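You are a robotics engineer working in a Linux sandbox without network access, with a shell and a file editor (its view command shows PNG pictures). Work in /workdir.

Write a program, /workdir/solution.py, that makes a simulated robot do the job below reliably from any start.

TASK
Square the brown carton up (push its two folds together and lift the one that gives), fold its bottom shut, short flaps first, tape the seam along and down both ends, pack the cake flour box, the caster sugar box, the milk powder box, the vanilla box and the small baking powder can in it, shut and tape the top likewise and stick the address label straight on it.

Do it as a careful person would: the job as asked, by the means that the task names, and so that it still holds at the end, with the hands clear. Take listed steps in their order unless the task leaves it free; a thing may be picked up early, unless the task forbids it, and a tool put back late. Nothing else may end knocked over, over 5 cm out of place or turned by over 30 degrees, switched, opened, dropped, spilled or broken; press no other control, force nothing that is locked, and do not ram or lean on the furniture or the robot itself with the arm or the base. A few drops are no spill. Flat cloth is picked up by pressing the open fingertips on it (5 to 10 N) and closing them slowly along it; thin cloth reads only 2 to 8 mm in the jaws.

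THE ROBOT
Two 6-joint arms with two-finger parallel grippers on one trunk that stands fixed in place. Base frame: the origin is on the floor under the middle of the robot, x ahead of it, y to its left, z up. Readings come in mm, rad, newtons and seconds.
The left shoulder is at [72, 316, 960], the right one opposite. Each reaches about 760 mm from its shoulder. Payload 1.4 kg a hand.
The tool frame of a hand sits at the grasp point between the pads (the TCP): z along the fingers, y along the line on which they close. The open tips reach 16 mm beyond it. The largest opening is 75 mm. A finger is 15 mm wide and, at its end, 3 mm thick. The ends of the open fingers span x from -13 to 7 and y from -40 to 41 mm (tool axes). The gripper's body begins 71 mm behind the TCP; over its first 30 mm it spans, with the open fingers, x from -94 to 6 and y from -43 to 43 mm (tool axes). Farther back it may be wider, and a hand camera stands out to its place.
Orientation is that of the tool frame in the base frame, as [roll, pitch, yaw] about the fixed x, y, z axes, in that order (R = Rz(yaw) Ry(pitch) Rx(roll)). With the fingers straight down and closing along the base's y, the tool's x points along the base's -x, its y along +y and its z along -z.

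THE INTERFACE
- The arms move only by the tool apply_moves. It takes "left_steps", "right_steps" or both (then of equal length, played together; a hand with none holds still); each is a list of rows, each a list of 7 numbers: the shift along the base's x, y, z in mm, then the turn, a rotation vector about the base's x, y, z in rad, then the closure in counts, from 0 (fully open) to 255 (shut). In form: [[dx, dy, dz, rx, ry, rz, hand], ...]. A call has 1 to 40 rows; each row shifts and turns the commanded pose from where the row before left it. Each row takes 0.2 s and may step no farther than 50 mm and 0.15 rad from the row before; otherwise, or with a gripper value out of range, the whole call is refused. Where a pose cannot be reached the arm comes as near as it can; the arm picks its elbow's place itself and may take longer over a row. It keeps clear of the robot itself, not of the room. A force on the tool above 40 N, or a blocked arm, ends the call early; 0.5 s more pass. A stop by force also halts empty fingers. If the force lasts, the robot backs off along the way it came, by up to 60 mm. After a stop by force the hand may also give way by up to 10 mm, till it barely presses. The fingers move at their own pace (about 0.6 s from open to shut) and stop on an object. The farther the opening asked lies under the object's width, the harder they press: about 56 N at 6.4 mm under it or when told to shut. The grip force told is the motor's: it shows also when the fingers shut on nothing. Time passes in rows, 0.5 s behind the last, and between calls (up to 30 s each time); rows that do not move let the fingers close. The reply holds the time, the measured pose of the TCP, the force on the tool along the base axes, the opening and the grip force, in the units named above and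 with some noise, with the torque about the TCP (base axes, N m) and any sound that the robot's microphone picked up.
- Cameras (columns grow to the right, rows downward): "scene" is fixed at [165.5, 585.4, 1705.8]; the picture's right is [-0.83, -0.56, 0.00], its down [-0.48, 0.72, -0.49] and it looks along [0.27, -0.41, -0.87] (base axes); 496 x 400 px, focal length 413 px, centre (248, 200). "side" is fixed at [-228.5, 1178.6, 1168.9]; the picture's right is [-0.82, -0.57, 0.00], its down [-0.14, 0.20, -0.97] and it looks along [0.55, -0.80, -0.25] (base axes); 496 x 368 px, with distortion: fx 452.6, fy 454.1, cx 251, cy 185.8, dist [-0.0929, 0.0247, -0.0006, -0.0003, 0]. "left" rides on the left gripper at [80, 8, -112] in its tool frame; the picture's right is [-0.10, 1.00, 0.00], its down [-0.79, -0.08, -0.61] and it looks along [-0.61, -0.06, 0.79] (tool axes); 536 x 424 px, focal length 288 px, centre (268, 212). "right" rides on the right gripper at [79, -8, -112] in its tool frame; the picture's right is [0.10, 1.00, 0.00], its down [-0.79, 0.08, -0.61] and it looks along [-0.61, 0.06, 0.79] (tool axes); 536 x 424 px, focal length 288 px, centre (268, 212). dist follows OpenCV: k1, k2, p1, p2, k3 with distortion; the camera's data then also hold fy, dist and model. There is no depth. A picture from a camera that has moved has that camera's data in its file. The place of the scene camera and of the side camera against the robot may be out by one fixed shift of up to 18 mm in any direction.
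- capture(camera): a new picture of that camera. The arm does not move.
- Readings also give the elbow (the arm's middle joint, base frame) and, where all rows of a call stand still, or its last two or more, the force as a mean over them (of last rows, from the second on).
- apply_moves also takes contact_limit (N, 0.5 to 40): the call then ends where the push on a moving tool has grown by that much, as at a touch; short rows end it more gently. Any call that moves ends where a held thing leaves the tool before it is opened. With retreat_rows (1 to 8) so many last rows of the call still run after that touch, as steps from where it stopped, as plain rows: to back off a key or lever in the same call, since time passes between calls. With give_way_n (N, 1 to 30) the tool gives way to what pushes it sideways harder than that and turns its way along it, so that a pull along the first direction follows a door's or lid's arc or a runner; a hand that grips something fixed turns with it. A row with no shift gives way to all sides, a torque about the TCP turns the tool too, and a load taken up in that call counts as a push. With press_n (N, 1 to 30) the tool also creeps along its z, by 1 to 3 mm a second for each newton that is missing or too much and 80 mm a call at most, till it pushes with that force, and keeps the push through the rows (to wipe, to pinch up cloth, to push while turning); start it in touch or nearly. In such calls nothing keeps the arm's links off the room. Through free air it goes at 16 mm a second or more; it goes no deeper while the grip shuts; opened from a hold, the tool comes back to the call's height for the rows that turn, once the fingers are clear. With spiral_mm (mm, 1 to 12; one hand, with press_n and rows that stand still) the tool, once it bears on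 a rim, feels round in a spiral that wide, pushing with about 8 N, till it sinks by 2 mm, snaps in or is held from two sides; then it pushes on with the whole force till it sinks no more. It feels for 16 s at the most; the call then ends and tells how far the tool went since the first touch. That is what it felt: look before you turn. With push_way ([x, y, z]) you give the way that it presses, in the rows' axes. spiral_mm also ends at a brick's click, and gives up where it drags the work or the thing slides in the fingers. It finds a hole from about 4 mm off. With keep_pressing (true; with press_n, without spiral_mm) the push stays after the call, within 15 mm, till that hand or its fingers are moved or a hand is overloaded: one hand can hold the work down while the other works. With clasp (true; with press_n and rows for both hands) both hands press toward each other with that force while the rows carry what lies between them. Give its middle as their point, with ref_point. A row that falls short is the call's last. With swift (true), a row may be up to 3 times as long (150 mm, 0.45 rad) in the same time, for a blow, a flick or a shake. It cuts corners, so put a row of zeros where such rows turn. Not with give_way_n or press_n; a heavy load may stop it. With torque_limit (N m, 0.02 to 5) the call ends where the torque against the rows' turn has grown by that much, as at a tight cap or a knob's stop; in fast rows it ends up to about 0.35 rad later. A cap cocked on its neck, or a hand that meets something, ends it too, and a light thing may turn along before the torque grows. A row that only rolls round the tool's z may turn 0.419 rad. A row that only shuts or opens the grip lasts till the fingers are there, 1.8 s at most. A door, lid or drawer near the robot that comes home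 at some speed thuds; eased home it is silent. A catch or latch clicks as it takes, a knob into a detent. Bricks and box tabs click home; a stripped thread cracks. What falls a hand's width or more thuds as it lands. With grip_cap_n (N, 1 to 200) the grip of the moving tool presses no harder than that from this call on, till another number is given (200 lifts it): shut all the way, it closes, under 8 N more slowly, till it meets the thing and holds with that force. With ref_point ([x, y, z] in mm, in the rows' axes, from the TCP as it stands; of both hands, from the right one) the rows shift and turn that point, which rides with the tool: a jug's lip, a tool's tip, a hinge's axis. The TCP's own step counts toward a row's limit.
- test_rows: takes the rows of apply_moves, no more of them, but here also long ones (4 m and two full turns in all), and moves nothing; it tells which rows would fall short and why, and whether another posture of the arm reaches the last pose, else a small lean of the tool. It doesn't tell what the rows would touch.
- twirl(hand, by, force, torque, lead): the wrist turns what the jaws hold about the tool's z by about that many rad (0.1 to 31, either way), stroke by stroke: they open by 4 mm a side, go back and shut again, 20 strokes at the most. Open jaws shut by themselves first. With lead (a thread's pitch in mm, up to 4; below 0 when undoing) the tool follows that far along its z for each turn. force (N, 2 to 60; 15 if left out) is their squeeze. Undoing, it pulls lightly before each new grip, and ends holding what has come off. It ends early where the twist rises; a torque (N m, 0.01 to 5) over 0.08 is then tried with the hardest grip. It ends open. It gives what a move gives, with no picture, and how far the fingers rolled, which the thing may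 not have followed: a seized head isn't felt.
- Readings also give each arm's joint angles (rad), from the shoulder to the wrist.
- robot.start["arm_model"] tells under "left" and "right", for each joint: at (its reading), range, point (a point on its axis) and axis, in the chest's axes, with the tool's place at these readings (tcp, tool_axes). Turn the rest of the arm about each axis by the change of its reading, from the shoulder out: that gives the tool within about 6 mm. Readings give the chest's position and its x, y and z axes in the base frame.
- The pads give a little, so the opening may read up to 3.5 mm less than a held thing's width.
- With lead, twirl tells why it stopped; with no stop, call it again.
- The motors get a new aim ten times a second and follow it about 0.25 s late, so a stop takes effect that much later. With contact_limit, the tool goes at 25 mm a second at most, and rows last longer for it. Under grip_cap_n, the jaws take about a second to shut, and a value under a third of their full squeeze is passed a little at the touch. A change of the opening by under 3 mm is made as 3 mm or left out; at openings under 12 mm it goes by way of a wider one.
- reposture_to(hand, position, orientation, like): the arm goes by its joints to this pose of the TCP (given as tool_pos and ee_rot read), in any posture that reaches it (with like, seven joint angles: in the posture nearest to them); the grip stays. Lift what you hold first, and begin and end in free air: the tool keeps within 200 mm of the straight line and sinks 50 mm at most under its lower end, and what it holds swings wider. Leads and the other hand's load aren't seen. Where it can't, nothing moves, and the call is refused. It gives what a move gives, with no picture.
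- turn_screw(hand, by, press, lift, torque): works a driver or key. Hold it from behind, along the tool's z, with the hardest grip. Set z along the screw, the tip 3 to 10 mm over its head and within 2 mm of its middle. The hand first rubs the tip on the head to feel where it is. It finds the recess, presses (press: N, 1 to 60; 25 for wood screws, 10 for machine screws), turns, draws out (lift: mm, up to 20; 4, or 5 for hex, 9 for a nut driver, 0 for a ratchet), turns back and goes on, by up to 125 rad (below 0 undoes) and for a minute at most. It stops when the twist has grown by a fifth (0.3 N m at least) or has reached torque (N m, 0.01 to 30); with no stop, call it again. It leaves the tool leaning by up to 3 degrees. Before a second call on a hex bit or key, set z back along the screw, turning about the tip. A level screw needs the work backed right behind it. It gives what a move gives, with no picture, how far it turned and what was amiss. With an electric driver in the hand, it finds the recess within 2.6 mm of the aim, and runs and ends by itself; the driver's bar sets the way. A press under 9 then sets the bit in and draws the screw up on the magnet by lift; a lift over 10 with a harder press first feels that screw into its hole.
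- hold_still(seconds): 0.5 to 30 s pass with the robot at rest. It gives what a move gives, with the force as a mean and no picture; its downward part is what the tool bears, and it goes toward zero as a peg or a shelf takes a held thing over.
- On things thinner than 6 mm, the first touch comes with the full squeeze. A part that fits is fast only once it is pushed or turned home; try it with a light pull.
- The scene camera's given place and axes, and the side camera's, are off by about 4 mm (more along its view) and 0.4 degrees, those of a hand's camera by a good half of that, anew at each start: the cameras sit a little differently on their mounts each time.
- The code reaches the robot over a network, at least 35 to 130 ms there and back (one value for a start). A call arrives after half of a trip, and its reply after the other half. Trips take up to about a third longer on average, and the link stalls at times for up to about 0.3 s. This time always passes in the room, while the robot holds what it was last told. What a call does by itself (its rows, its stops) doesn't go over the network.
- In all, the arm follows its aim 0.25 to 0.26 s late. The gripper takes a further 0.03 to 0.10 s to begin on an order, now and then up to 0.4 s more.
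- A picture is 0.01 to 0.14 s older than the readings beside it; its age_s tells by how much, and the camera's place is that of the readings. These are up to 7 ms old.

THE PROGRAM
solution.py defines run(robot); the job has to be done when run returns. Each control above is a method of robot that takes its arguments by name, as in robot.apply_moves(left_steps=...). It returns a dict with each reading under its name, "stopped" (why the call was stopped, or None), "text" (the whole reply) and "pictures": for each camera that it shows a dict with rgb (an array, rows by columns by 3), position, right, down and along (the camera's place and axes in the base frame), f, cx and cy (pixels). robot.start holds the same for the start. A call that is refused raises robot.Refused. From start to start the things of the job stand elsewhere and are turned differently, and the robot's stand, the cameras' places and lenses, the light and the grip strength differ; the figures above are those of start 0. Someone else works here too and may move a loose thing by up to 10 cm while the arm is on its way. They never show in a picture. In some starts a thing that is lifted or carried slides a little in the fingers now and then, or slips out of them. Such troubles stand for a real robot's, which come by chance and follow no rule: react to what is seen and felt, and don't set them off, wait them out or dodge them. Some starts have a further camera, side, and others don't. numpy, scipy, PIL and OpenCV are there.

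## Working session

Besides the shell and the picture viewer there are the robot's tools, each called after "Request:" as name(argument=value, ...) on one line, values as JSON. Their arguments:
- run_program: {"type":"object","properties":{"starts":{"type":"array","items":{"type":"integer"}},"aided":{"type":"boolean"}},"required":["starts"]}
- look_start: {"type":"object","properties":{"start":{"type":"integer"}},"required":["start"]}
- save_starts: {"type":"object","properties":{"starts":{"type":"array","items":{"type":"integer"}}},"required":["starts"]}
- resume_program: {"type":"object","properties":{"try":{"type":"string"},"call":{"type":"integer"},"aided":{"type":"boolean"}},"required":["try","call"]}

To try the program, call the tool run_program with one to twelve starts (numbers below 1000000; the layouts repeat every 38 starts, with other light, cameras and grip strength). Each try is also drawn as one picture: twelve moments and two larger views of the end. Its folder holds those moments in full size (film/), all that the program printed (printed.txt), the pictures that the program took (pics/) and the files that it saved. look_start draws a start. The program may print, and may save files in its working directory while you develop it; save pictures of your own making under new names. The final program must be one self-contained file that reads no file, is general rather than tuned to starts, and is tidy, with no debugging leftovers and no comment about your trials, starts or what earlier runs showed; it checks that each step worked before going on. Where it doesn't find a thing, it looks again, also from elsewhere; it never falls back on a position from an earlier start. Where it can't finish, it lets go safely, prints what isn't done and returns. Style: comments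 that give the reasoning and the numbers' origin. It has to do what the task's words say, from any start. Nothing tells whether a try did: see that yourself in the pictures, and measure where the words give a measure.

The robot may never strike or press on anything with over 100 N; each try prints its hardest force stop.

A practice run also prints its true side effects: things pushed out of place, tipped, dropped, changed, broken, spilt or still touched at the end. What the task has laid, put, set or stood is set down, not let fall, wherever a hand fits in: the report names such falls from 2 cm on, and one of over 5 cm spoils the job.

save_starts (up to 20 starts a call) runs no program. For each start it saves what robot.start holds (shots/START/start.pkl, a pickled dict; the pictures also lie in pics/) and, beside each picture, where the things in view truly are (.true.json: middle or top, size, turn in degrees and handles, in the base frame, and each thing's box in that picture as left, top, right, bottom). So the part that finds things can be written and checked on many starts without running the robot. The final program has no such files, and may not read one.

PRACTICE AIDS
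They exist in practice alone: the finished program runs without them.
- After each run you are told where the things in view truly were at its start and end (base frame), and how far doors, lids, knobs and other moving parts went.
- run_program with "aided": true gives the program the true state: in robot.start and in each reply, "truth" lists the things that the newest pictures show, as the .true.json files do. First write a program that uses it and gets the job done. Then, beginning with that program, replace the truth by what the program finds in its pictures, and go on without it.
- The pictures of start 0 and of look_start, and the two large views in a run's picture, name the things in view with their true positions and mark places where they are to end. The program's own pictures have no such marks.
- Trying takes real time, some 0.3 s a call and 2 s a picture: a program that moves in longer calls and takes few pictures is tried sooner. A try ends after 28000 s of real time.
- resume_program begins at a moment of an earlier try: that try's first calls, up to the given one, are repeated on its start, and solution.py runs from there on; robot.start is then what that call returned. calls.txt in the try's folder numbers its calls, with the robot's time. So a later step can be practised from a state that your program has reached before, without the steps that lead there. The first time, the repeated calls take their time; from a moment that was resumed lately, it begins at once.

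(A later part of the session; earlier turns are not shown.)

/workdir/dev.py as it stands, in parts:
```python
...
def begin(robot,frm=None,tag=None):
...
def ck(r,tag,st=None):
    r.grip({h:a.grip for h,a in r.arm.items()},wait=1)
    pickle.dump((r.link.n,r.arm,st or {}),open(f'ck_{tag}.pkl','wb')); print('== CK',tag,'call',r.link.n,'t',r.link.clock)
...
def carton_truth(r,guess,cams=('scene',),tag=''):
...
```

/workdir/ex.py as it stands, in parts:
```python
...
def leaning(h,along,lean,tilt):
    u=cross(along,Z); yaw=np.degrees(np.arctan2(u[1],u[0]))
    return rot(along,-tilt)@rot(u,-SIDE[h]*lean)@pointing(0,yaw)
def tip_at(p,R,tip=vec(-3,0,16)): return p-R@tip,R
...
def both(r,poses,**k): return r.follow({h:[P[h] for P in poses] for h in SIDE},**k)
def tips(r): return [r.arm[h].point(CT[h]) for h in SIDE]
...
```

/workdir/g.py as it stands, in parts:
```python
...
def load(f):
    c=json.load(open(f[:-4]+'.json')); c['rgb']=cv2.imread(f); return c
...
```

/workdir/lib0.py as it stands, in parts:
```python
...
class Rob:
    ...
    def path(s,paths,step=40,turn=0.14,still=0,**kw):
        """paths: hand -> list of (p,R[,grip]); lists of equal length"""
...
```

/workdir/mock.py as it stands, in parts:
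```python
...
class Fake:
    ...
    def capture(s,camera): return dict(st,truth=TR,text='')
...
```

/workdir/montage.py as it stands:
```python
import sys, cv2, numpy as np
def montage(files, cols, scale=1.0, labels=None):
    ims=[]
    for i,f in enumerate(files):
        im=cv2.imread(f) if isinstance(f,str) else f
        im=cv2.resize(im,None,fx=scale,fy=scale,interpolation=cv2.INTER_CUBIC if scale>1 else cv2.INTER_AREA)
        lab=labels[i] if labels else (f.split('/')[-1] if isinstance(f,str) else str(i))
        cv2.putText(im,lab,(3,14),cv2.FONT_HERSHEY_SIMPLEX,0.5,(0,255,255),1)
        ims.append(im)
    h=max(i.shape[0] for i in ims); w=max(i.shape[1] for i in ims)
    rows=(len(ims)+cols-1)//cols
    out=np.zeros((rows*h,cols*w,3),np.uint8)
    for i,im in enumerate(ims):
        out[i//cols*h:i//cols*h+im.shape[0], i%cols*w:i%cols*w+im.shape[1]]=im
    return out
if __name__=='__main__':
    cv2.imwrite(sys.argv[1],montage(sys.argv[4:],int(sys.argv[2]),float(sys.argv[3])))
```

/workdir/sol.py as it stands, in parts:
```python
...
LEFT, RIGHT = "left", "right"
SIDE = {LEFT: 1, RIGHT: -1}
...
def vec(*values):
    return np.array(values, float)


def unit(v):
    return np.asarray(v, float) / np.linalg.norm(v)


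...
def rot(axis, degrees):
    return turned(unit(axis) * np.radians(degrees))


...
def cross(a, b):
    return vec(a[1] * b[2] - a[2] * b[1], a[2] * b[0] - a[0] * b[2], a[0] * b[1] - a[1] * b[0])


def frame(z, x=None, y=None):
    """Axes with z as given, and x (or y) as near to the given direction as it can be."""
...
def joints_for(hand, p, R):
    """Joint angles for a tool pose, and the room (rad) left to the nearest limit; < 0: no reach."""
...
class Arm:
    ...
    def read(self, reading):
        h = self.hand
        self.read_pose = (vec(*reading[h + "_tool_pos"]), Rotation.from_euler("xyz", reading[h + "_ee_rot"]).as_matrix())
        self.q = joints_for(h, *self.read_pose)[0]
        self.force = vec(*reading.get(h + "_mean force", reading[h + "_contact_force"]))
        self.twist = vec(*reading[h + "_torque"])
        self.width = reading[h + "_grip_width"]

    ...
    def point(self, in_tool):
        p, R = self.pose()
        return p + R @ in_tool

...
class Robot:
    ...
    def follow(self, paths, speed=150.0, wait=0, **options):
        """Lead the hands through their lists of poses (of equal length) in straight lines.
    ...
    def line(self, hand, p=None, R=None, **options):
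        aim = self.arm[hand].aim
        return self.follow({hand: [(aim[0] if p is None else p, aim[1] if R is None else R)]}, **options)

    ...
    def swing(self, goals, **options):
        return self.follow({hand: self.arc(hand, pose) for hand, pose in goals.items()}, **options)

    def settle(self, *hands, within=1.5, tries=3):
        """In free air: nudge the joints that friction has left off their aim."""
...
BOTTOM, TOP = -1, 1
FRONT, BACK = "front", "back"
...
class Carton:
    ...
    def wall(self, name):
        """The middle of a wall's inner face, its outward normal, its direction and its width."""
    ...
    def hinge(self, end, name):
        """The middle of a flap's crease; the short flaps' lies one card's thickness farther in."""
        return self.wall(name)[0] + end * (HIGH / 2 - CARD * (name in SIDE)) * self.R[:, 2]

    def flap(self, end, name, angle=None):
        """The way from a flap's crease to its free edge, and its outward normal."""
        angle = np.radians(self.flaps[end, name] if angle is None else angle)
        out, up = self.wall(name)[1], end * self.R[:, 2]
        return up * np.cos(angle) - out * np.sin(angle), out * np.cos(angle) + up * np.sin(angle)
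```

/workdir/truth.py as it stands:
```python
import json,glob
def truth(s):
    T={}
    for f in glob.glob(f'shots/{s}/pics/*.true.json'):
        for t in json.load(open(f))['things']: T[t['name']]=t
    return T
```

```bash
cd /workdir; cat src/c_calib.py mock.py mv.py build.py crop.py; cat runs/029_start36/log.txt
```

```text
# ----------------------------------------------------------------------------------------------
# Calibration: the joints' offsets, from how the same spots appear in pictures from many postures.
# ----------------------------------------------------------------------------------------------
def feature_tracks(views):
    """Spots seen in two or more pictures, as lists of (picture number, pixel)."""
    sift, matcher, found = cv2.SIFT_create(1200, contrastThreshold=0.015), cv2.BFMatcher(), []
    for view in views:
        keys, marks = sift.detectAndCompute(cv2.cvtColor(view.rgb, cv2.COLOR_RGB2GRAY), view.free.astype(np.uint8))
        # OpenCV's SIFT reports places a quarter pixel too far right and down.
        found.append((np.array([k.pt for k in keys]).reshape(-1, 2) - 0.25, marks))
    parent = {}

    def root(item):
        while parent.setdefault(item, item) != item:
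            item = parent[item]
        return item

    for i, a in enumerate(views):
        for j, b in enumerate(views[:i]):
            if min(len(found[i][0]), len(found[j][0])) < 12:
                continue
            pairs = np.array([(m.queryIdx, m.trainIdx) for m, second in matcher.knnMatch(found[i][1], found[j][1], k=2)
                              if m.distance < 0.75 * second.distance]).reshape(-1, 2)
            if len(pairs) < 10:
                continue
            flat_a, flat_b = (found[i][0][pairs[:, 0]] - a.centre) / a.f, (found[j][0][pairs[:, 1]] - b.centre) / b.f
            agree = cv2.findEssentialMat(flat_a, flat_b, np.eye(3), cv2.RANSAC, 0.99, 1 / a.f)[1]
            if agree is not None and agree.sum() >= 9:
                for m, n in pairs[agree.ravel() > 0]:
                    parent[root((i, m))] = root((j, n))
    groups = {}
    for item in list(parent):
        groups.setdefault(root(item), []).append(item)
    return [[(i, found[i][0][k]) for i, k in group] for group in groups.values()
            if len({i for i, _ in group}) == len(group)]


def meeting_point(origins, directions):
    """The point nearest to several rays, and how well they fix it (0: parallel)."""
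    d = directions / np.linalg.norm(directions, axis=1, keepdims=True)
    across = np.eye(3) - d[:, :, None] * d[:, None, :]
    total = across.sum(0)
    return np.linalg.solve(total + 1e-9 * np.eye(3), np.einsum("nij,nj->i", across, origins)), np.linalg.eigvalsh(total)[0]


def pixel_slopes(view, points):
    """How pixels move with their points (n, 2, 3) and with a shift and turn of the camera (n, 2, 6)."""
    lever = points - view.p
    local = lever @ view.R
    slope = np.zeros((len(points), 2, 3))
    slope[:, 0, 0] = slope[:, 1, 1] = 1
    slope[:, :, 2] = -local[:, :2] / local[:, 2:]
    slope = (view.f / local[:, 2])[:, None, None] * slope @ view.R.T
    return slope, np.concatenate([-slope, np.cross(slope, lever[:, None, :])], 2)


def camera_slopes(view):
    """How a hand camera shifts and turns with each joint (6, 6), and with its mount (6, 6)."""
    _, R, points, axes = chain(view.hand, view.q)
    return np.hstack([np.cross(axes, view.p - points), axes]).T, np.kron(np.eye(2), R)


# Spread of the unknowns before any picture: joint offsets and play (measured over many postures), the
# gears' give, and the mount (the stated 2 mm and 0.25 degrees).
OFFSET_SPREAD = np.radians([0.6, 0.6, 0.6, 2.5, 2.5, 2.5])
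PLAY_SPREAD = np.radians([0.18, 0.1, 0.1, 0.2, 0.2, 0.2])
ARM_SPREAD = np.r_[OFFSET_SPREAD, 0.5 * GEAR_GIVE, [1.5] * 3, np.radians([0.2] * 3)]


class Calibration:
    """Bundle adjustment over both arms' unknowns (18 each) and each picture's joint play (6)."""

    def __init__(self, arms, views):
        self.arms, self.views = arms, views
        self.values = np.zeros(36 + 6 * len(views))
        self.spread = np.r_[ARM_SPREAD, ARM_SPREAD, np.tile(PLAY_SPREAD, len(views))]
        self.apply()
        points, sightings = [], []
        for track in feature_tracks(views):
            origins = np.array([views[i].p for i, _ in track])
            point, firmness = meeting_point(origins, np.array([views[i].rays(pixel) for i, pixel in track]))
            # Keep what lies on or over the table, seen from two sides, and off by no more than 9 degrees.
            miss = max(np.linalg.norm(views[i].project(point) - pixel) for i, pixel in track)
            if firmness > 0.01 and miss < 45 and 150 < point[0] < 1100 and abs(point[1]) < 800 and 660 < point[2] < 1200:
                sightings += [(i, len(points), *pixel) for i, pixel in track]
                points.append(point)
        self.points, sightings = np.array(points).reshape(-1, 3), np.array(sightings).reshape(-1, 4)
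        self.seen_in, self.seen, self.pixels = sightings[:, 0].astype(int), sightings[:, 1].astype(int), sightings[:, 2:]
        self.miss = np.zeros(len(sightings))

    def apply(self):
        for k, hand in enumerate(SIDE):
            arm, own = self.arms[hand], self.values[18 * k:18 * k + 18]
            arm.offset, arm.give, arm.mount = own[:6].copy(), GEAR_GIVE + own[6:12], own[12:].copy()
        for i, view in enumerate(self.views):
            place(view, self.arms[view.hand], self.values[36 + 6 * i:42 + 6 * i])

    def camera_by_values(self, i):
        view, slopes = self.views[i], np.zeros((6, len(self.values)))
        by_joint, by_mount = camera_slopes(view)
        first = 18 * list(SIDE).index(view.hand)
        slopes[:, first:first + 18] = np.hstack([by_joint, by_joint * view.torque, by_mount])
        slopes[:, 36 + 6 * i:42 + 6 * i] = by_joint
        return slopes

    def step(self, tolerance, more=None):
        """One Gauss-Newton step; sightings off by over tolerance pixels count less and less.

        more: a further normal matrix and gradient over the cameras' shifts and turns.
        """
        n, m = len(self.views), len(self.points)
        cameras, gradient = np.zeros((6 * n, 6 * n)), np.zeros(6 * n)
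        mixed, own, own_gradient = np.zeros((6 * n, m, 3)), np.tile(1e-5 * np.eye(3), (m, 1, 1)), np.zeros((m, 3))
        for i, view in enumerate(self.views):
            mine, block = self.seen_in == i, slice(6 * i, 6 * i + 6)
            which = self.seen[mine]
            error = view.project(self.points[which]) - self.pixels[mine]
            self.miss[mine] = np.linalg.norm(error, axis=1)
            # A feature's place is good to about 0.4 pixels.
            weight = 1 / (0.4 * np.sqrt(1 + (self.miss[mine] / tolerance) ** 2))
            by_point, by_camera = (s * weight[:, None, None] for s in pixel_slopes(view, self.points[which]))
            error = error * weight[:, None]
            cameras[block, block] = np.einsum("nki,nkj->ij", by_camera, by_camera)
            gradient[block] = np.einsum("nki,nk->i", by_camera, error)
            mixed[block, which] = np.einsum("nki,nkj->inj", by_camera, by_point)
            own[which] += np.einsum("nki,nkj->nij", by_point, by_point)
            own_gradient[which] += np.einsum("nki,nk->ni", by_point, error)
        inverse = np.linalg.inv(own)
        reduced = np.einsum("cmi,mij->cmj", mixed, inverse).reshape(6 * n, -1)
        cameras -= reduced @ mixed.reshape(6 * n, -1).T
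        gradient -= reduced @ own_gradient.ravel()
        if more is not None:
            cameras, gradient = cameras + more[0], gradient + more[1]
        slopes = np.vstack([self.camera_by_values(i) for i in range(n)]) * self.spread
        normal = slopes.T @ cameras @ slopes + np.eye(len(self.values))
        change = -np.linalg.solve(normal, slopes.T @ gradient + self.values / self.spread)
        self.values += change * self.spread
        self.points -= np.einsum("mij,mj->mi", inverse, own_gradient + np.einsum("cmi,c->mi", mixed, slopes @ change))
        self.apply()
        self.covariance = np.linalg.inv(normal) * np.outer(self.spread, self.spread)

    def solve(self):
        for k in range(22):
            self.step(max(0.6, 20 * 0.8 ** k))
        return [int(np.sum((self.miss < 1.5) & np.isin(self.seen_in, [i for i, v in enumerate(self.views) if v.hand == hand])))
                for hand in SIDE]


def pointing(tilt, toward=0.0, roll=0.0):
    """Tool axes with the fingers raised by tilt degrees from straight down, toward that azimuth."""
    return rot(Z, toward) @ rot(Y, -tilt) @ frame(-Z, x=-X) @ rot(Z, roll)


# Postures of the left arm for the survey (the right one mirrors them): place, tilt, azimuth, roll.
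# They keep 200 mm over the table, short of the leaflet, and turn every wrist joint both ways.
SURVEY = [((230, 420, 1080), 18, 5, 0), ((350, 400, 1000), 8, 0, -40), ((340, 400, 1020), 45, -55, -25),
          ((330, 230, 1000), 55, -20, 45), ((290, 150, 1090), 22, -20, 0), ((370, 190, 1000), 22, -10, 65),
          ((380, 220, 980), 50, 5, -60), ((270, 300, 1100), 35, 20, -20)]


def survey_pose(hand, place, tilt, toward, roll):
    s = SIDE[hand]
    return vec(*place) * [1, s, 1], pointing(tilt, s * toward, s * roll)


def survey(robot):
    """Look over the table from all survey postures and calibrate the arms from the pictures."""
    views = []
    for posture in SURVEY:
        robot.swing({hand: survey_pose(hand, *posture) for hand in SIDE}, speed=160, wait=2)
        views += [robot.look(hand) for hand in SIDE]
    calibration = Calibration(robot.arm, views)
    calibration.solve()
    for arm in robot.arm.values():
        arm.aim = arm.pose()
    return calibration
# dry run of solution.py: the arms go exactly where they are aimed; catches reach and python errors
import sys,os,pickle,runpy,traceback
sys.path.insert(0,'/workdir')
import dev,sol,numpy as np
from sol import *
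st=pickle.load(open('/workdir/shots/36/start.pkl','rb'))
import truth; TR=list(truth.truth(36).values())
class Fake:
    start={k:v for k,v in st.items() if not k.endswith('tool_pos')}
    def capture(s,camera): return dict(st,truth=TR,text='')
def send(self,rows,**k):
    for h in rows:
        a=self.arm[h]; a.q=a.reading_for(a.aim); a.read_pose=pose_at(h,a.q); a.width=75*(1-a.grip/255); PATH.append((h,a.aim,a.width))
    return True
PATH=[]
sol.Robot.send=send
os.makedirs('/tmp/mock',exist_ok=True); os.chdir('/tmp/mock'); out=sys.stdout
try: runpy.run_path('/workdir/solution.py')['run'](Fake()); print('MOCK OK',len(PATH),file=out)
except Exception: print(''.join(traceback.format_exc().splitlines(True)[-14:]),file=out)
if len(sys.argv)>1: print(open('log.txt').read(),file=out)
import sys,glob,cv2
from montage import montage
# usage: mv.py run cols scale [indices or slice] 
run=sorted(glob.glob(f'runs/{sys.argv[1]}*'))[-1]
f=[x for x in sorted(glob.glob(run+'/pics/*.png')) if '/000_' not in x]
if len(sys.argv)>4: f=eval('f['+sys.argv[4]+']') if ':' in sys.argv[4] else [f[int(i)] for i in sys.argv[4].split(',')]
ims=[cv2.imread(x)[::-1,::-1].copy() if ('left' in x or 'right' in x) else cv2.imread(x) for x in f]
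cv2.imwrite('v/a.png',montage(ims,int(sys.argv[2]),float(sys.argv[3]),[x.split('/')[-1][:-4] for x in f]))
print(len(f))
import glob,sys
src='\n\n'.join(open(f).read().rstrip('\n')+'\n' for f in sorted(glob.glob('/workdir/src/*.py')))
open('/workdir/sol.py','w').write(src)
if len(sys.argv)>1: open('/workdir/solution.py','w').write(src)
import sys,glob,cv2,numpy as np
# crop.py scale  file:x0,y0,x1,y1 ...   (hand pics are turned upright first)
s=float(sys.argv[1]); ims=[]
for a in sys.argv[2:]:
    f,b=a.split(':'); f=sorted(glob.glob(f))[-1]; im=cv2.imread(f)
    if f.endswith(('left.png','right.png')): im=im[::-1,::-1]
    x0,y0,x1,y1=map(int,b.split(',')); ims.append(cv2.resize(im[y0:y1,x0:x1],None,fx=s,fy=s,interpolation=cv2.INTER_CUBIC))
H=max(i.shape[0] for i in ims); cv2.imwrite('v/a.png',np.hstack([np.pad(i,((0,H-i.shape[0]),(0,4),(0,0))) for i in ims]))
deep100 #97 p [365.1  48.6 866.3] along az 96 el 0 top pitch -90 skew 87.4 bl=97 br=93 bf=-2 bb=-2 res 0.6/5
[array([323. , 105.3, 911.2]), array([336. ,  -7. , 916.7])]
rest #99 p [365.6  49.4 866.4] along az 96 el -0 top pitch -90 skew 87.0 bl=50 br=47 bf=-2 bb=-2 res 0.6/5
== CK s100 call 100 t 117.7
deep135 #104 p [365.9  49.5 866.4] along az 96 el -0 top pitch -90 skew 87.5 bl=122 br=125 bf=-2 res 0.6/6
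[array([322.5, 107.6, 883.5]), array([337.2, -10. , 887.4])]
rest #106 p [366.9  48.9 866.3] along az 96 el -0 top pitch -90 skew 87.4 br=66 bl=64 bf=-2 bb=-2 res 0.6/5
== CK s135 call 107 t 126.5
deep155 #111 p [367.6  49.4 866.5] along az 96 el 0 top pitch -90 skew 87.4 br=142 bl=139 bf=-2 res 0.7/6
[array([323.9, 120.3, 868.9]), array([341.1, -22.7, 875.7])]
rest #113 p [367.5  48.9 866.3] along az 96 el -0 top pitch -90 skew 87.4 br=75 bl=73 bf=-2 bb=-2 res 0.5/5
== CK s155 call 114 t 136.0
```

```bash
cd /workdir; ls runs/029_start36 runs/029_start36/pics runs/029_start36/film; cat shots/36/pics/000_scene.true.json | python3 -c "
import json,sys
d=json.load(sys.stdin)
for t in (d if isinstance(d,list) else d.get('things',d)): print(t)"
```

```text
runs/029_start36:
calls.txt
ck_s100.pkl
ck_s135.pkl
ck_s155.pkl
film
film.png
lag.pkl
log.txt
pics
printed.txt
solution.py

runs/029_start36/film:
00_86s.png
01_91s.png
02_96s.png
03_108s.png
04_115s.png
05_115s.png
06_117s.png
07_123s.png
08_124s.png
09_132s.png
10_135s.png
11_136s.png

runs/029_start36/pics:
121_scene.json
121_scene.png
123_scene.json
123_scene.png
129_scene.json
129_scene.png
131_scene.json
131_scene.png
136_scene.json
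136_scene.png
138_scene.json
138_scene.png
{'name': 'brown carton', 'centre': [423.0, 95.0, 742.0], 'size': [220.0, 101.0, 4.0], 'yaw': -88.0, 'tilt': 0, 'foot_top_z': [740.0, 743.0], 'box': [178, 224, 255, 255]}
{'name': 'cake flour box', 'centre': [457.0, 333.0, 764.0], 'size': [110.0, 55.0, 40.0], 'yaw': -170.0, 'tilt': 0, 'foot_top_z': [744.0, 784.0], 'box': [257, 244, 302, 301]}
{'name': 'brown carton inside', 'top': [379.0, 94.0, 818.0], 'size': [208.0, 138.0], 'yaw': -88.0}
{'name': 'caster sugar box', 'centre': [442.0, 417.0, 761.0], 'size': [90.0, 50.0, 35.0], 'yaw': -170.0, 'tilt': 0, 'foot_top_z': [744.0, 779.0], 'box': [298, 262, 336, 313]}
{'name': 'milk powder box', 'centre': [472.0, 500.0, 759.0], 'size': [70.0, 45.0, 30.0], 'yaw': -170.0, 'tilt': 0, 'foot_top_z': [744.0, 774.0], 'box': [330, 298, 364, 343]}
{'name': 'vanilla box', 'centre': [455.0, 566.0, 758.0], 'size': [75.0, 30.0, 28.0], 'yaw': -170.0, 'tilt': 0, 'foot_top_z': [744.0, 772.0], 'box': [368, 310, 395, 355]}
{'name': 'small baking powder can', 'centre': [365.0, 514.0, 764.0], 'size': [50.0, 50.0, 40.0], 'yaw': -170.0, 'tilt': 0, 'foot_top_z': [744.0, 784.0], 'box': [363, 269, 391, 300]}
{'name': 'address label', 'centre': [393.0, -417.0, 823.0], 'size': [76.0, 114.0, 0.0], 'yaw': -88.0, 'tilt': 0, 'foot_top_z': [822.0, 824.0], 'box': [49, 105, 98, 132]}
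{'name': 'brown carton back bottom flap', 'centre': [338.0, -57.0, 751.0], 'handles': [[310.0, -94.0, 751.0]], 'moves': 'turns', 'axis': [0.03, -1.0, 0.0], 'pivot': [377.0, -56.0, 751.0], 'now': 0.0, 'shut_open': [90.0, 0.0], 'box': [145, 154, 223, 199]}
{'name': 'brown carton front bottom flap', 'centre': [334.0, 92.0, 742.0], 'handles': [[304.0, 127.0, 742.0]], 'moves': 'turns', 'axis': [-0.03, 1.0, 0.0], 'pivot': [373.0, 93.0, 742.0], 'now': 0.0, 'shut_open': [90.0, 0.0], 'box': [206, 184, 270, 226]}
{'name': 'brown carton left bottom flap', 'centre': [337.0, 128.0, 748.0], 'handles': [[308.0, 103.0, 749.0]], 'moves': 'turns', 'axis': [0.03, -1.0, 0.03], 'pivot': [376.0, 129.0, 748.0], 'now': 0.0, 'shut_open': [90.0, 0.0], 'box': [206, 184, 269, 226]}
{'name': 'brown carton back wall', 'centre': [427.0, -55.0, 751.0], 'moves': 'turns', 'axis': [-1.0, -0.03, 0.0], 'pivot': [430.0, -165.0, 749.0], 'now': 178.0, 'shut_open': [90.0, 0.0], 'box': [116, 167, 206, 224]}
{'name': 'brown carton left wall', 'centre': [422.0, 130.0, 748.0], 'moves': 'turns', 'axis': [-1.0, -0.03, 0.0], 'pivot': [424.0, 55.0, 749.0], 'now': 2.0, 'shut_open': [90.0, 0.0], 'box': [181, 200, 254, 253]}
{'name': 'brown carton back top flap', 'centre': [516.0, -53.0, 751.0], 'handles': [[546.0, -52.0, 751.0]], 'moves': 'turns', 'axis': [-0.03, 1.0, 0.0], 'pivot': [478.0, -54.0, 751.0], 'now': 0.0, 'shut_open': [90.0, 0.0], 'box': [94, 189, 178, 244]}
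{'name': 'brown carton front top flap', 'centre': [512.0, 97.0, 742.0], 'handles': [[542.0, 98.0, 742.0]], 'moves': 'turns', 'axis': [0.03, -1.0, 0.0], 'pivot': [474.0, 96.0, 742.0], 'now': 0.0, 'shut_open': [90.0, 0.0], 'box': [138, 225, 228, 277]}
{'name': 'brown carton left top flap', 'centre': [507.0, 132.0, 748.0], 'handles': [[537.0, 133.0, 748.0]], 'moves': 'turns', 'axis': [-0.03, 1.0, -0.03], 'pivot': [469.0, 131.0, 748.0], 'now': 0.0, 'shut_open': [90.0, 0.0], 'box': [160, 223, 229, 275]}
```

View /workdir/start0/pics/000_scene.png

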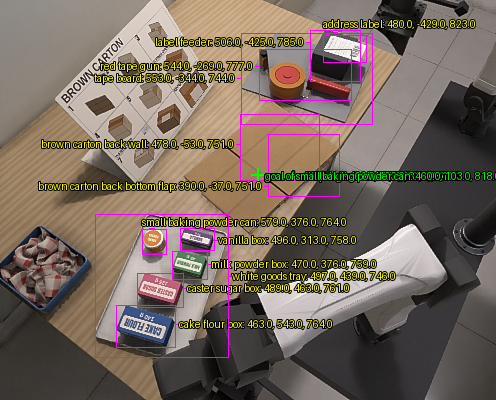

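```bash
cd /workdir
cat >> ex.py <<'E'
def long_flaps(r,c,end,deep=92,frm=0,steps=(30,60)):
    along=unit(c.R[:,0]*[1,1,0]); out=cross(along,Z)
    near,far=(FRONT,BACK) if c.R[:,1]@out>0 else (BACK,FRONT)
    def P(phi,gap=0):
        o={}
        for h,w,tip,tilt in ((LEFT,near,vec(-13,-3,16),np.interp(phi,(0,90),(38,10))),(RIGHT,far,vec(7,3,16),4)):
            way,n=c.flap(end,w,phi)
            p=c.hinge(end,w)+55*way+(3.5+gap)*n+SIDE[h]*12*along
            o[h]=tip_at(p,leaning(h,along,38,tilt),tip)
        return o
    A=P(frm,20)
    r.swing({h:(p+[0,0,1]*(1015-p)+SIDE[h]*20*along,R) for h,(p,R) in A.items()},speed=150)
    both(r,[A],wait=1); r.settle(*SIDE,tries=1); last=frm
    for to in (*steps,deep):
        both(r,[P(f) for f in np.linspace(last,to,4)],speed=70,wait=2); last=to; d=carton_truth(r,c,tag='long%d'%to); print(tips(r),r.arm[LEFT].force,r.arm[RIGHT].force)
    rest=.57*(deep-11)
    both(r,[P(f) for f in np.linspace(deep,rest,5)[1:]]+[P(rest,30)],speed=90,wait=2); return carton_truth(r,d,tag='rest')
E
cat > solution.py <<'E'
import sys; sys.path.insert(0,'/workdir')
from ex import *
def run(robot):
    r,st=begin(robot,'029','s100'); c=st['c']
    r.follow({h:[(a.aim[0]+[0,0,1]*(1015-a.aim[0]),a.aim[1])] for h,a in r.arm.items()})
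    c=st['c']=long_flaps(r,c,BOTTOM,100); r.link.capture(camera='side'); ck(r,'long',st)
E
python3 mock.py 1
```

```text
    try: runpy.run_path('/workdir/solution.py')['run'](Fake()); print('MOCK OK',len(PATH),file=out)
         ~~~~~~~~~~~~~~~~~~~~~~~~~~~~~~~~~~~~~~~~~~~~~^^^^^^^^
  File "/workdir/solution.py", line 6, in run
    c=st['c']=long_flaps(r,c,BOTTOM,100); r.link.capture(camera='side'); ck(r,'long',st)
              ~~~~~~~~~~^^^^^^^^^^^^^^^^
  File "/workdir/ex.py", line 119, in long_flaps
    r.swing({h:(p+[0,0,1]*(1015-p)+SIDE[h]*20*along,R) for h,(p,R) in A.items()},speed=150)
    ~~~~~~~^^^^^^^^^^^^^^^^^^^^^^^^^^^^^^^^^^^^^^^^^^^^^^^^^^^^^^^^^^^^^^^^^^^^^^^^^^^^^^^^
  File "/workdir/sol.py", line 310, in swing
    return self.follow({hand: self.arc(hand, pose) for hand, pose in goals.items()}, **options)
           ~~~~~~~~~~~^^^^^^^^^^^^^^^^^^^^^^^^^^^^^^^^^^^^^^^^^^^^^^^^^^^^^^^^^^^^^^^^^^^^^^^^^
  File "/workdir/sol.py", line 271, in follow
    raise Trouble(f"the {hand} arm cannot reach {np.round(pose[0])}")
sol.Trouble: the right arm cannot reach [ 449.    6. 1019.]
```

```bash
cd /workdir; cat > /tmp/t.py <<'E'
import sys; sys.path.insert(0,'/workdir')
from ex import *
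along=rot(Z,96)@X
for h,p in ((RIGHT,vec(460,45,1000)),(RIGHT,vec(447,45,972)),(RIGHT,vec(388,40,920)),(LEFT,vec(270,45,1000)),(LEFT,vec(288,45,972)),(LEFT,vec(345,45,920))):
    print(h,p)
    for lean in (20,30,40,50,60,70):
        print(lean,' '.join('%5.2f'%joints_for(h,*tip_at(p,leaning(h,along,lean,t)))[1] for t in (-20,-10,0,10,20,30,40,50)))
E
python3 /tmp/t.py
```

```text
right [ 460.   45. 1000.]
20 -1.23 -0.96 -0.67 -0.35 -0.01  0.35  0.72  1.10
30 -1.00 -0.73 -0.45 -0.13  0.20  0.54  0.89  1.25
40 -0.75 -0.50 -0.22  0.07  0.38  0.70  1.03  1.23
50 -0.48 -0.25 -0.00  0.26  0.54  0.83  0.95  1.01
60 -0.18  0.02  0.23  0.46  0.66  0.70  0.75  0.79
70  0.20  0.34  0.40  0.44  0.48  0.52  0.55  0.58
right [447.  45. 972.]
20 -1.01 -0.73 -0.43 -0.11  0.23  0.59  0.96  1.30
30 -0.77 -0.50 -0.21  0.11  0.44  0.78  1.14  1.21
40 -0.53 -0.27  0.01  0.31  0.62  0.94  1.18  1.16
50 -0.26 -0.02  0.23  0.50  0.78  0.91  0.97  1.02
60  0.04  0.25  0.46  0.61  0.66  0.71  0.76  0.80
70  0.32  0.36  0.41  0.45  0.49  0.52  0.56  0.59
right [388.  40. 920.]
20 -0.32 -0.03  0.27  0.59  0.83  1.07  1.14  0.97
30 -0.12  0.21  0.51  0.78  1.00  1.21  1.04  0.88
40  0.19  0.46  0.73  0.95  1.07  1.12  0.96  0.82
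50  0.47  0.68  0.75  0.82  0.88  0.95  0.92  0.79
60  0.47  0.53  0.58  0.64  0.70  0.75  0.81  0.79
70  0.34  0.39  0.43  0.48  0.52  0.56  0.60  0.64
left [ 270.   45. 1000.]
20  0.11  0.24  0.37  0.50  0.62  0.73  0.86  0.83
30  0.28  0.42  0.54  0.67  0.79  0.91  0.80  0.69
40  0.47  0.60  0.72  0.84  0.88  0.78  0.67  0.57
50  0.64  0.73  0.82  0.83  0.74  0.66  0.56  0.47
60  0.51  0.58  0.66  0.68  0.62  0.54  0.47  0.39
70  0.39  0.46  0.52  0.54  0.49  0.44  0.39  0.33
left [288.  45. 972.]
20  0.18  0.33  0.47  0.60  0.73  0.87  0.86  0.74
30  0.36  0.50  0.64  0.77  0.91  0.84  0.72  0.60
40  0.55  0.69  0.82  0.92  0.82  0.71  0.60  0.49
50  0.63  0.72  0.81  0.79  0.69  0.60  0.50  0.40
60  0.50  0.57  0.65  0.66  0.58  0.50  0.42  0.33
70  0.38  0.44  0.50  0.53  0.47  0.41  0.35  0.29
left [345.  45. 920.]
20  0.23  0.42  0.60  0.77  0.94  0.94  0.80  0.66
30  0.42  0.60  0.77  0.95  0.95  0.81  0.67  0.54
40  0.61  0.79  0.94  0.97  0.83  0.70  0.58  0.45
50  0.62  0.70  0.77  0.85  0.73  0.62  0.51  0.40
60  0.48  0.55  0.61  0.68  0.65  0.56  0.46  0.37
70  0.36  0.41  0.46  0.51  0.56  0.52  0.45  0.38
```

```bash
cd /workdir; python3 - <<'E'
s=open('ex.py').read()
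s=s.replace("o[h]=tip_at(p,leaning(h,along,38,tilt),tip)\n        return o\n    A=P(frm,20)","o[h]=tip_at(p,leaning(h,along,38 if h==LEFT else np.interp(phi,(0,90),(62,42)),tilt),tip)\n        return o\n    A=P(frm,20)")
open('ex.py','w').write(s)
E
python3 mock.py 1
```

```text
MOCK OK 16
long30 #101 p [409.4   8.9 746.5] along az 92 el -0 top pitch 0 skew 2.0  res 0.8/6
[array([304.8,  59.5, 961.2]), array([427. ,  39.7, 967. ])] [-0.8 -0.7 -2.6] [-0.9  0.7 -2.3]
long60 #102 p [409.4   8.9 746.5] along az 92 el -0 top pitch 0 skew 2.0  res 0.8/6
[array([325.4,  61.5, 943.9]), array([405.7,  37.5, 948.1])] [-0.8 -0.7 -2.6] [-0.9  0.7 -2.3]
long100 #103 p [409.4   8.9 746.5] along az 92 el -0 top pitch 0 skew 2.0  res 0.8/6
[array([334. ,  62.3, 908.9]), array([396.9,  36.5, 911.4])] [-0.8 -0.7 -2.6] [-0.9  0.7 -2.3]
rest #104 p [409.4   8.9 746.5] along az 92 el -0 top pitch 0 skew 2.0  res 0.5/6
== CK long call 105 t 0.0
```

Request:
resume_program(try="029_start36", call=100, aided=true)

```text
start 36: the program ran to its end; ended at 132 s after 14 calls; force stops 0; side effects: kit carton back bottom is still touched; kit carton front bottom is still touched; picture: runs/030_start36/film.png
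truly, at the start (base frame, mm): brown carton middle [423.0, 95.0, 742.0], turned -88.0 degrees; cake flour box middle [457.0, 333.0, 764.0], turned -170.0 degrees; brown carton inside top [379.0, 94.0, 818.0], turned -88.0 degrees; caster sugar box middle [442.0, 417.0, 761.0], turned -170.0 degrees; milk powder box middle [472.0, 500.0, 759.0], turned -170.0 degrees; vanilla box middle [455.0, 566.0, 758.0], turned -170.0 degrees; small baking powder can middle [365.0, 514.0, 764.0], turned -170.0 degrees; address label middle [393.0, -417.0, 823.0], turned -88.0 degrees; brown carton back bottom flap middle [338.0, -57.0, 751.0], turned to 0.0 degrees (shut 90.0, open 0.0); brown carton front bottom flap middle [334.0, 92.0, 742.0], turned to 0.0 degrees (shut 90.0, open 0.0); brown carton left bottom flap middle [337.0, 128.0, 748.0], turned to 0.0 degrees (shut 90.0, open 0.0); brown carton back wall middle [427.0, -55.0, 751.0], turned to 178.0 degrees (shut 90.0, open 0.0); brown carton left wall middle [422.0, 130.0, 748.0], turned to 2.0 degrees (shut 90.0, open 0.0); brown carton back top flap middle [516.0, -53.0, 751.0], turned to 0.0 degrees (shut 90.0, open 0.0); brown carton front top flap middle [512.0, 97.0, 742.0], turned to 0.0 degrees (shut 90.0, open 0.0); brown carton left top flap middle [507.0, 132.0, 748.0], turned to 0.0 degrees (shut 90.0, open 0.0)
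truly, at the end (base frame, mm): brown carton middle [314.0, 68.0, 867.0], turned -105.0 degrees; cake flour box middle [457.0, 333.0, 764.0], turned -170.0 degrees; caster sugar box middle [442.0, 417.0, 761.0], turned -170.0 degrees; milk powder box middle [472.0, 500.0, 759.0], turned -170.0 degrees; vanilla box middle [455.0, 566.0, 758.0], turned -170.0 degrees; small baking powder can middle [365.0, 514.0, 764.0], turned -170.0 degrees; address label middle [393.0, -417.0, 823.0], turned -88.0 degrees; brown carton back bottom flap middle [459.0, 27.0, 956.0], turned to 3.7 degrees (shut 90.0, open 0.0); brown carton front bottom flap middle [316.0, 66.0, 956.0], turned to 3.9 degrees (shut 90.0, open 0.0); brown carton back wall middle [462.0, 27.0, 867.0], turned to 90.2 degrees (shut 90.0, open 0.0); brown carton right bottom flap middle [366.0, -34.0, 939.0], turned to 46.9 degrees (shut 90.0, open 0.0); brown carton left bottom flap middle [409.0, 127.0, 939.0], turned to 49.9 degrees (shut 90.0, open 0.0); brown carton right wall middle [358.0, -60.0, 866.0], turned to 89.8 degrees (shut 90.0, open 0.0); brown carton left wall middle [417.0, 155.0, 868.0], turned to 89.8 degrees (shut 90.0, open 0.0); brown carton back top flap middle [458.0, 29.0, 779.0], turned to 5.7 degrees (shut 90.0, open 0.0); brown carton front top flap middle [312.0, 69.0, 779.0], turned to -3.2 degrees (shut 90.0, open 0.0)
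truly, parts that move: brown carton back bottom flap turns from 90 (shut) to 0 (open) degrees: 0 at the start, -1.5 to 3.9 on the way, 3.7 at the end; brown carton front bottom flap turns from 90 (shut) to 0 (open) degrees: 0 at the start, -1.5 to 3.9 on the way, 3.9 at the end; brown carton left bottom flap turns from 90 (shut) to 0 (open) degrees: 0 at the start, 0 to 97.3 on the way, 49.9 at the end; brown carton back wall turns from 90 (shut) to 0 (open) degrees: 178 at the start, 90 to 178 on the way, 90.2 at the end; brown carton left wall turns from 90 (shut) to 0 (open) degrees: 2 at the start, 2 to 90 on the way, 89.8 at the end; brown carton back top flap turns from 90 (shut) to 0 (open) degrees: 0 at the start, 0 to 19.6 on the way, 5.7 at the end; brown carton front top flap turns from 90 (shut) to 0 (open) degrees: 0 at the start, -18.7 to 0.3 on the way, -3.2 at the end; brown carton left top flap turns from 90 (shut) to 0 (open) degrees: 0 at the start, 0 to 0 on the way, 0 at the end
```

```bash
cd /workdir; cat runs/030_start36/log.txt; python3 mv.py 030 3 1
```

```text
long30 #106 p [374.1  33.  866.3] along az 80 el -0 top pitch -90 skew 89.8 bb=4 bf=4 br=47 bl=50 tb=1 res 0.5/6
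[array([293.2,  56.2, 964.3]), array([461.3,  29.8, 959.6])] [-9.2  2.9  2.1] [10.9 -0.1  1.5]
long60 #108 p [384.5  28.  866.3] along az 79 el 0 top pitch -90 skew 90.0 bb=4 bf=4 br=47 bl=50 tb=5 tf=-4 res 0.4/6
[array([299. ,  52.2, 967.2]), array([470.4,  21.7, 958. ])] [-15.9   7.5  12.2] [15.9 -2.5  4.1]
long100 #110 p [403.4  24.2 862.5] along az 79 el -0 top pitch -90 skew 90.0 bb=4 bf=4 br=47 bl=50 tb=20 tf=-19 res 0.8/6
[array([314.2,  45.5, 964.3]), array([494. ,  16.9, 950.9])] [-15.   12.   23.6] [14.6 -9.6 10.8]
rest #112 p [372.   36.5 867.3] along az 75 el 1 top pitch -90 skew 89.8 bb=4 bf=4 br=47 bl=50 tb=6 tf=-3 res 0.3/6
== CK long call 114 t 131.9
5
```

View /workdir/v/a.png

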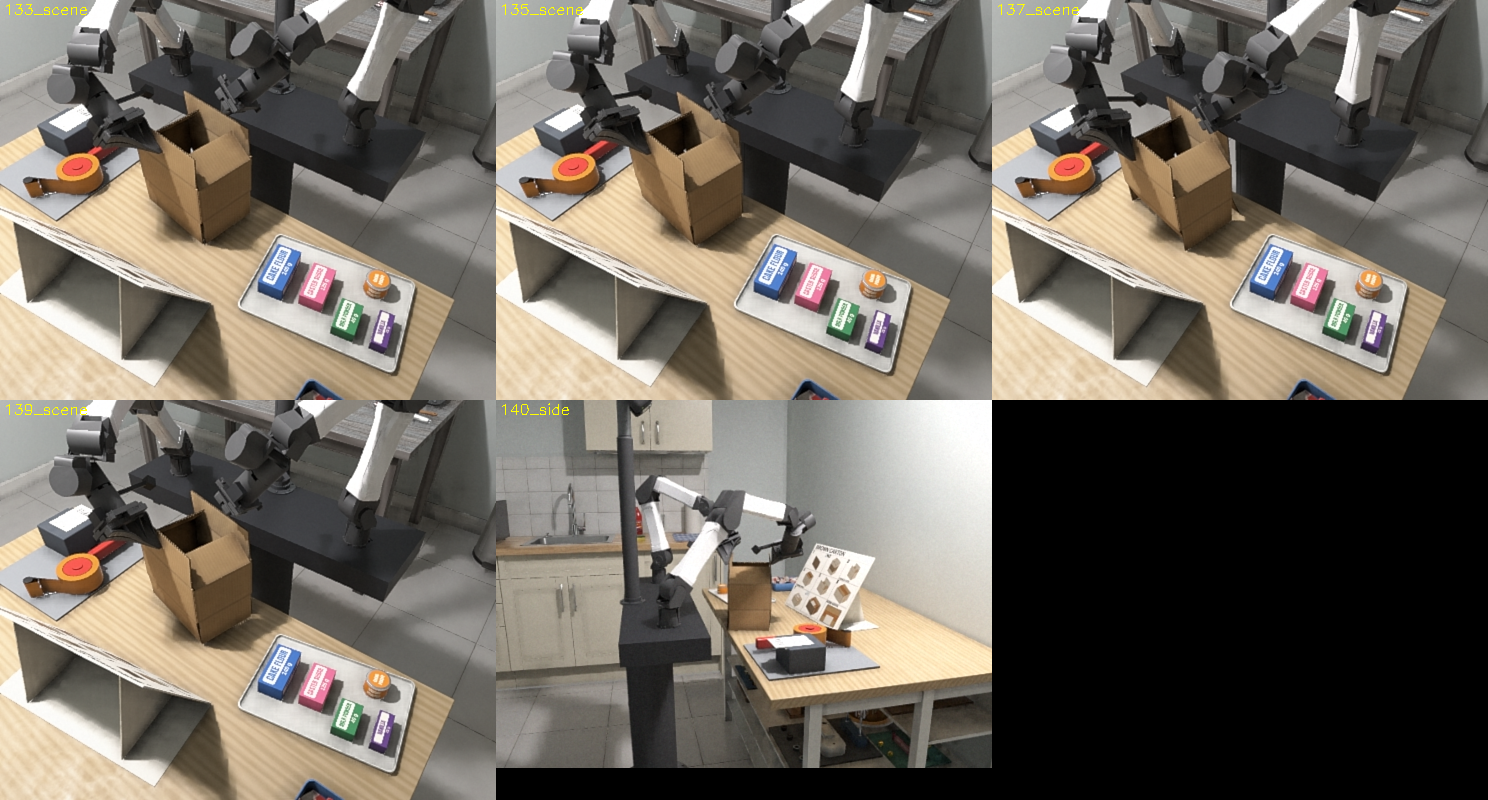

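```bash
cd /workdir
cat gshape.py; python3 crop.py 4 'runs/030*/pics/133_scene.png:40,20,330,170' 
```

```text
import pickle,numpy as np,cv2
from sol import *
out=pickle.load(open('runs/009_start36/g.pkl','rb'))
ims=[]
for (v,(p,R)),pl in zip(out,('xz','yz','yz','yz')):
    # choose the tool axis most across the view
    d=unit(p-v.p); ax=0 if abs(d@R[:,0])<abs(d@R[:,1]) else 1
    s=2.0
    A=np.arange(-130,130,1/s); Zs=np.arange(-200,40,1/s)
    P=p+A[None,:,None]*R[:,ax]+Zs[:,None,None]*R[:,2]
    uv=v.project(P).astype('f4')
    im=cv2.remap(v.rgb[:,:,::-1].copy(),uv[...,0],uv[...,1],cv2.INTER_CUBIC)
    for a in range(-120,130,20): 
        cv2.line(im,(int((a+130)*s),0),(int((a+130)*s),8),(0,255,255)); cv2.putText(im,str(a),(int((a+130)*s)-12,20),0,.35,(0,255,255))
    for z in range(-180,40,20):
        cv2.line(im,(0,int((z+200)*s)),(8,int((z+200)*s)),(0,255,255)); cv2.putText(im,str(z),(10,int((z+200)*s)+4),0,.35,(0,255,255))
    cv2.drawMarker(im,(int(130*s),int(200*s)),(0,0,255),0,10)
    cv2.putText(im,'xy'[ax],(480,460),0,1,(0,255,0),2)
    ims.append(im)
cv2.imwrite('v/a.png',np.vstack([np.hstack(ims[:2]),np.hstack(ims[2:])]))
```

View /workdir/v/a.png

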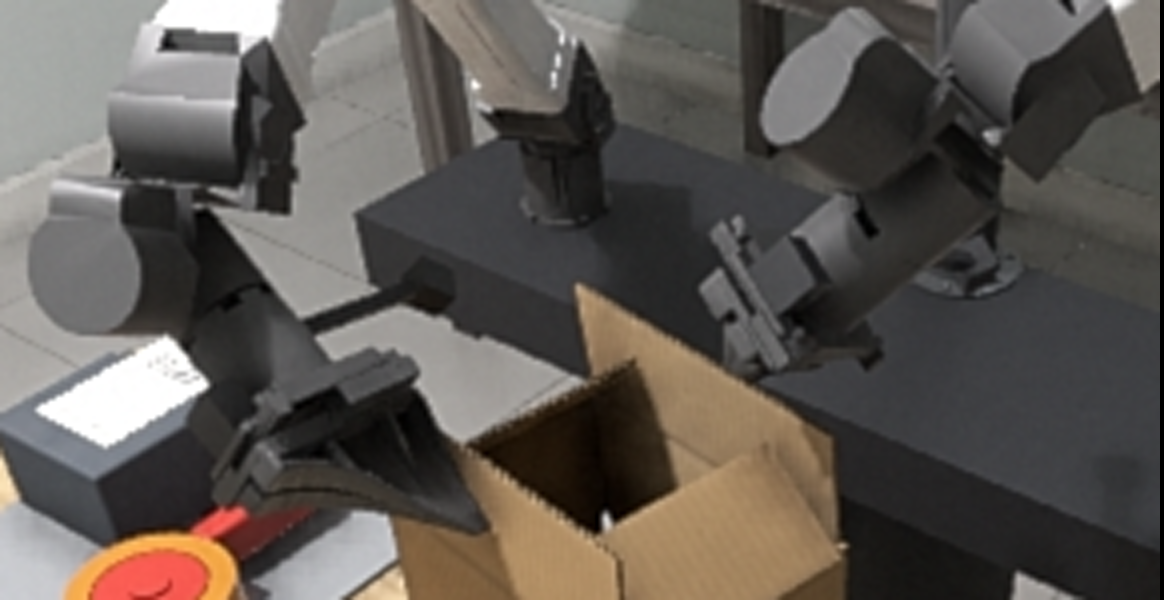

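```bash
cd /workdir; python3 gshape.py
```

```text
(no output)
```

View /workdir/v/a.png

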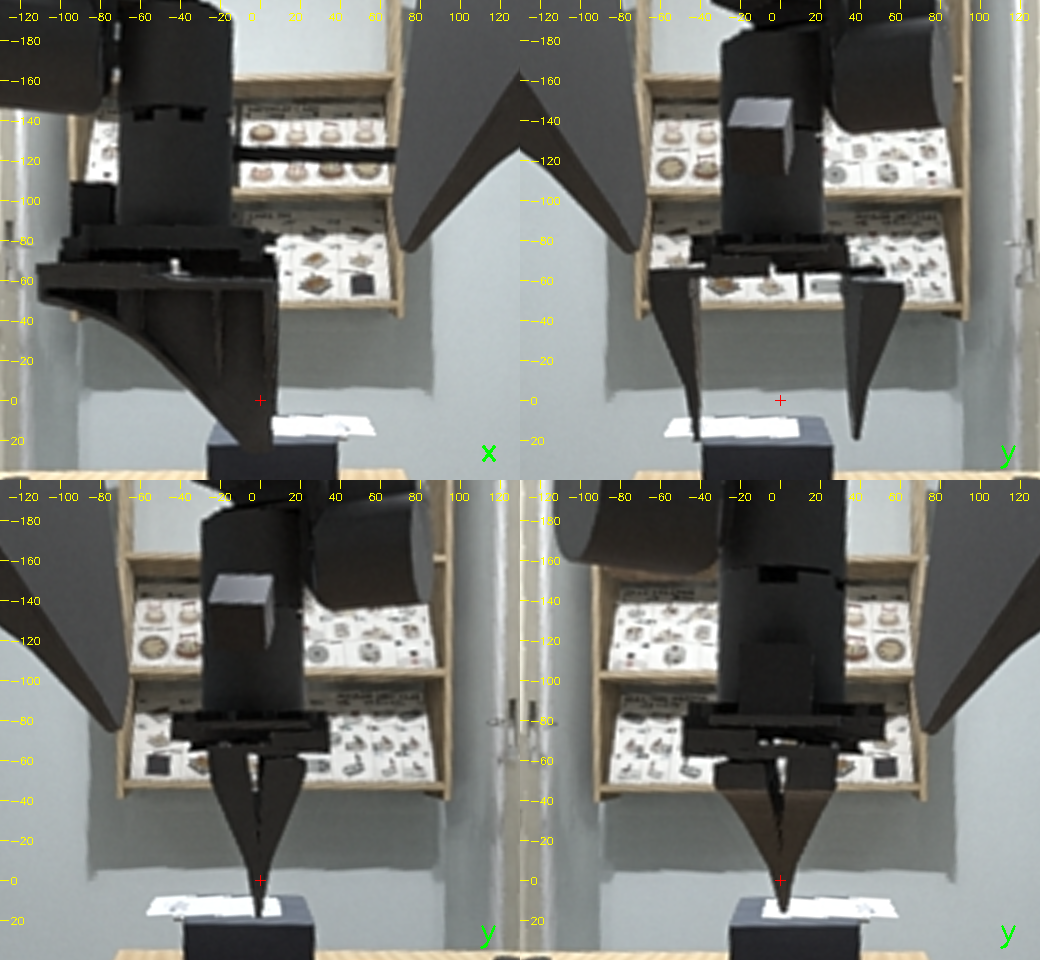

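```bash
cd /workdir; cat >> ex.py <<'E'
SOLE=vec(-57,0,-17)
def sole_pose(p,along,h=LEFT,tilt=0):
    way=-SIDE[h]*along; a=np.radians(37)
    return tip_at(p,rot(along,-tilt)@frame(way*np.sin(a)-Z*np.cos(a),x=way),SOLE)
def flap_touch(c,end,w,h,phi,gap=0,off=0,r0=55):
    along=unit(c.R[:,0]*[1,1,0]); out=cross(along,Z); far=c.wall(w)[1]@out>0
    way,n=c.flap(end,w,phi); p=c.hinge(end,w)+r0*way+(3.5+gap)*n+SIDE[h]*off*along
    if far: return tip_at(p,leaning(h,along,np.interp(phi,(0,90),(62,42)),4),vec(7,-SIDE[h]*3,16))
    return tip_at(p,leaning(h,along,35,np.interp(phi,(0,90),(38,10))),vec(-13,-SIDE[h]*3,16))
def lifted(P,z): return P[0]+[0,0,1]*(z-P[0]),P[1]
def long2(r,c,end):
    along=unit(c.R[:,0]*[1,1,0]); out=cross(along,Z)
    near,far=(FRONT,BACK) if c.R[:,1]@out>0 else (BACK,FRONT)
    top=c.p+50.5*Z; S=lambda dz,d=0:sole_pose(top+22*out+dz*Z+d*along,along)
    N=lambda phi,gap=0,off=45:flap_touch(c,end,near,RIGHT,phi,gap,off)
    def tell(t):
        d=carton_truth(r,c,tag=t); print('   ',r.arm[LEFT].point(SOLE)-top,r.arm[LEFT].force,r.arm[RIGHT].force); return d
    r.swing({LEFT:S(105),RIGHT:lifted(N(0,20),top[2]+110)})
    r.follow({LEFT:[S(50)],RIGHT:[N(0,15)]},wait=1); r.settle(*SIDE,tries=2); tell('above')
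    r.line(LEFT,*S(-6),speed=60,wait=2); tell('sole'); r.link.capture(camera='side')
    r.follow({RIGHT:[N(f) for f in (0,15,30,50)]},speed=60,wait=2); tell('near50')
    r.follow({LEFT:[S(20,15),S(100,50)]},speed=100,wait=1); tell('out')
    r.follow({RIGHT:[N(f) for f in (65,80,98)]},speed=60,wait=2); c=tell('near90')
    F=lambda phi,gap=0,off=25:flap_touch(c,end,far,LEFT,phi,gap,off)
    r.swing({LEFT:lifted(F(0,20),top[2]+110)}); r.line(LEFT,*F(0,15),wait=1); r.settle(LEFT,tries=1)
    r.follow({LEFT:[F(f) for f in (0,15,30,50,65,80,98)]},speed=60,wait=2); c=tell('far90'); r.link.capture(camera='side')
    r.follow({LEFT:[F(f) for f in (80,60,45)]+[F(45,30)],RIGHT:[N(f) for f in (80,60,45)]+[N(45,30)]},speed=80,wait=2)
    return tell('rest')
E
cat > solution.py <<'E'
import sys; sys.path.insert(0,'/workdir')
from ex import *
def run(robot):
    r,st=begin(robot,'029','s135'); c=st['c']
    r.follow({h:[lifted(a.aim,1020)] for h,a in r.arm.items()})
    c=st['c']=long2(r,c,BOTTOM); r.link.capture(camera='side'); ck(r,'long',st)
E
python3 - <<'E'
s=open('/workdir/mock.py').read()
s=s.replace("PATH=[]\n","PATH=[]\ndev.carton_truth=lambda r,g,*a,**k:g\n",1) if 'carton_truth' not in s else s
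open('/workdir/mock.py','w').write(s)
E
python3 mock.py 1
```

```text
    try: runpy.run_path('/workdir/solution.py')['run'](Fake()); print('MOCK OK',len(PATH),file=out)
         ~~~~~~~~~~~~~~~~~~~~~~~~~~~~~~~~~~~~~~~~~~~~~^^^^^^^^
  File "/workdir/solution.py", line 6, in run
    c=st['c']=long2(r,c,BOTTOM); r.link.capture(camera='side'); ck(r,'long',st)
              ~~~~~^^^^^^^^^^^^
  File "/workdir/ex.py", line 142, in long2
    r.swing({LEFT:S(105),RIGHT:lifted(N(0,20),top[2]+110)})
    ~~~~~~~^^^^^^^^^^^^^^^^^^^^^^^^^^^^^^^^^^^^^^^^^^^^^^^^
  File "/workdir/sol.py", line 310, in swing
    return self.follow({hand: self.arc(hand, pose) for hand, pose in goals.items()}, **options)
           ~~~~~~~~~~~^^^^^^^^^^^^^^^^^^^^^^^^^^^^^^^^^^^^^^^^^^^^^^^^^^^^^^^^^^^^^^^^^^^^^^^^^
  File "/workdir/sol.py", line 271, in follow
    raise Trouble(f"the {hand} arm cannot reach {np.round(pose[0])}")
sol.Trouble: the left arm cannot reach [ 384.    5. 1042.]
```

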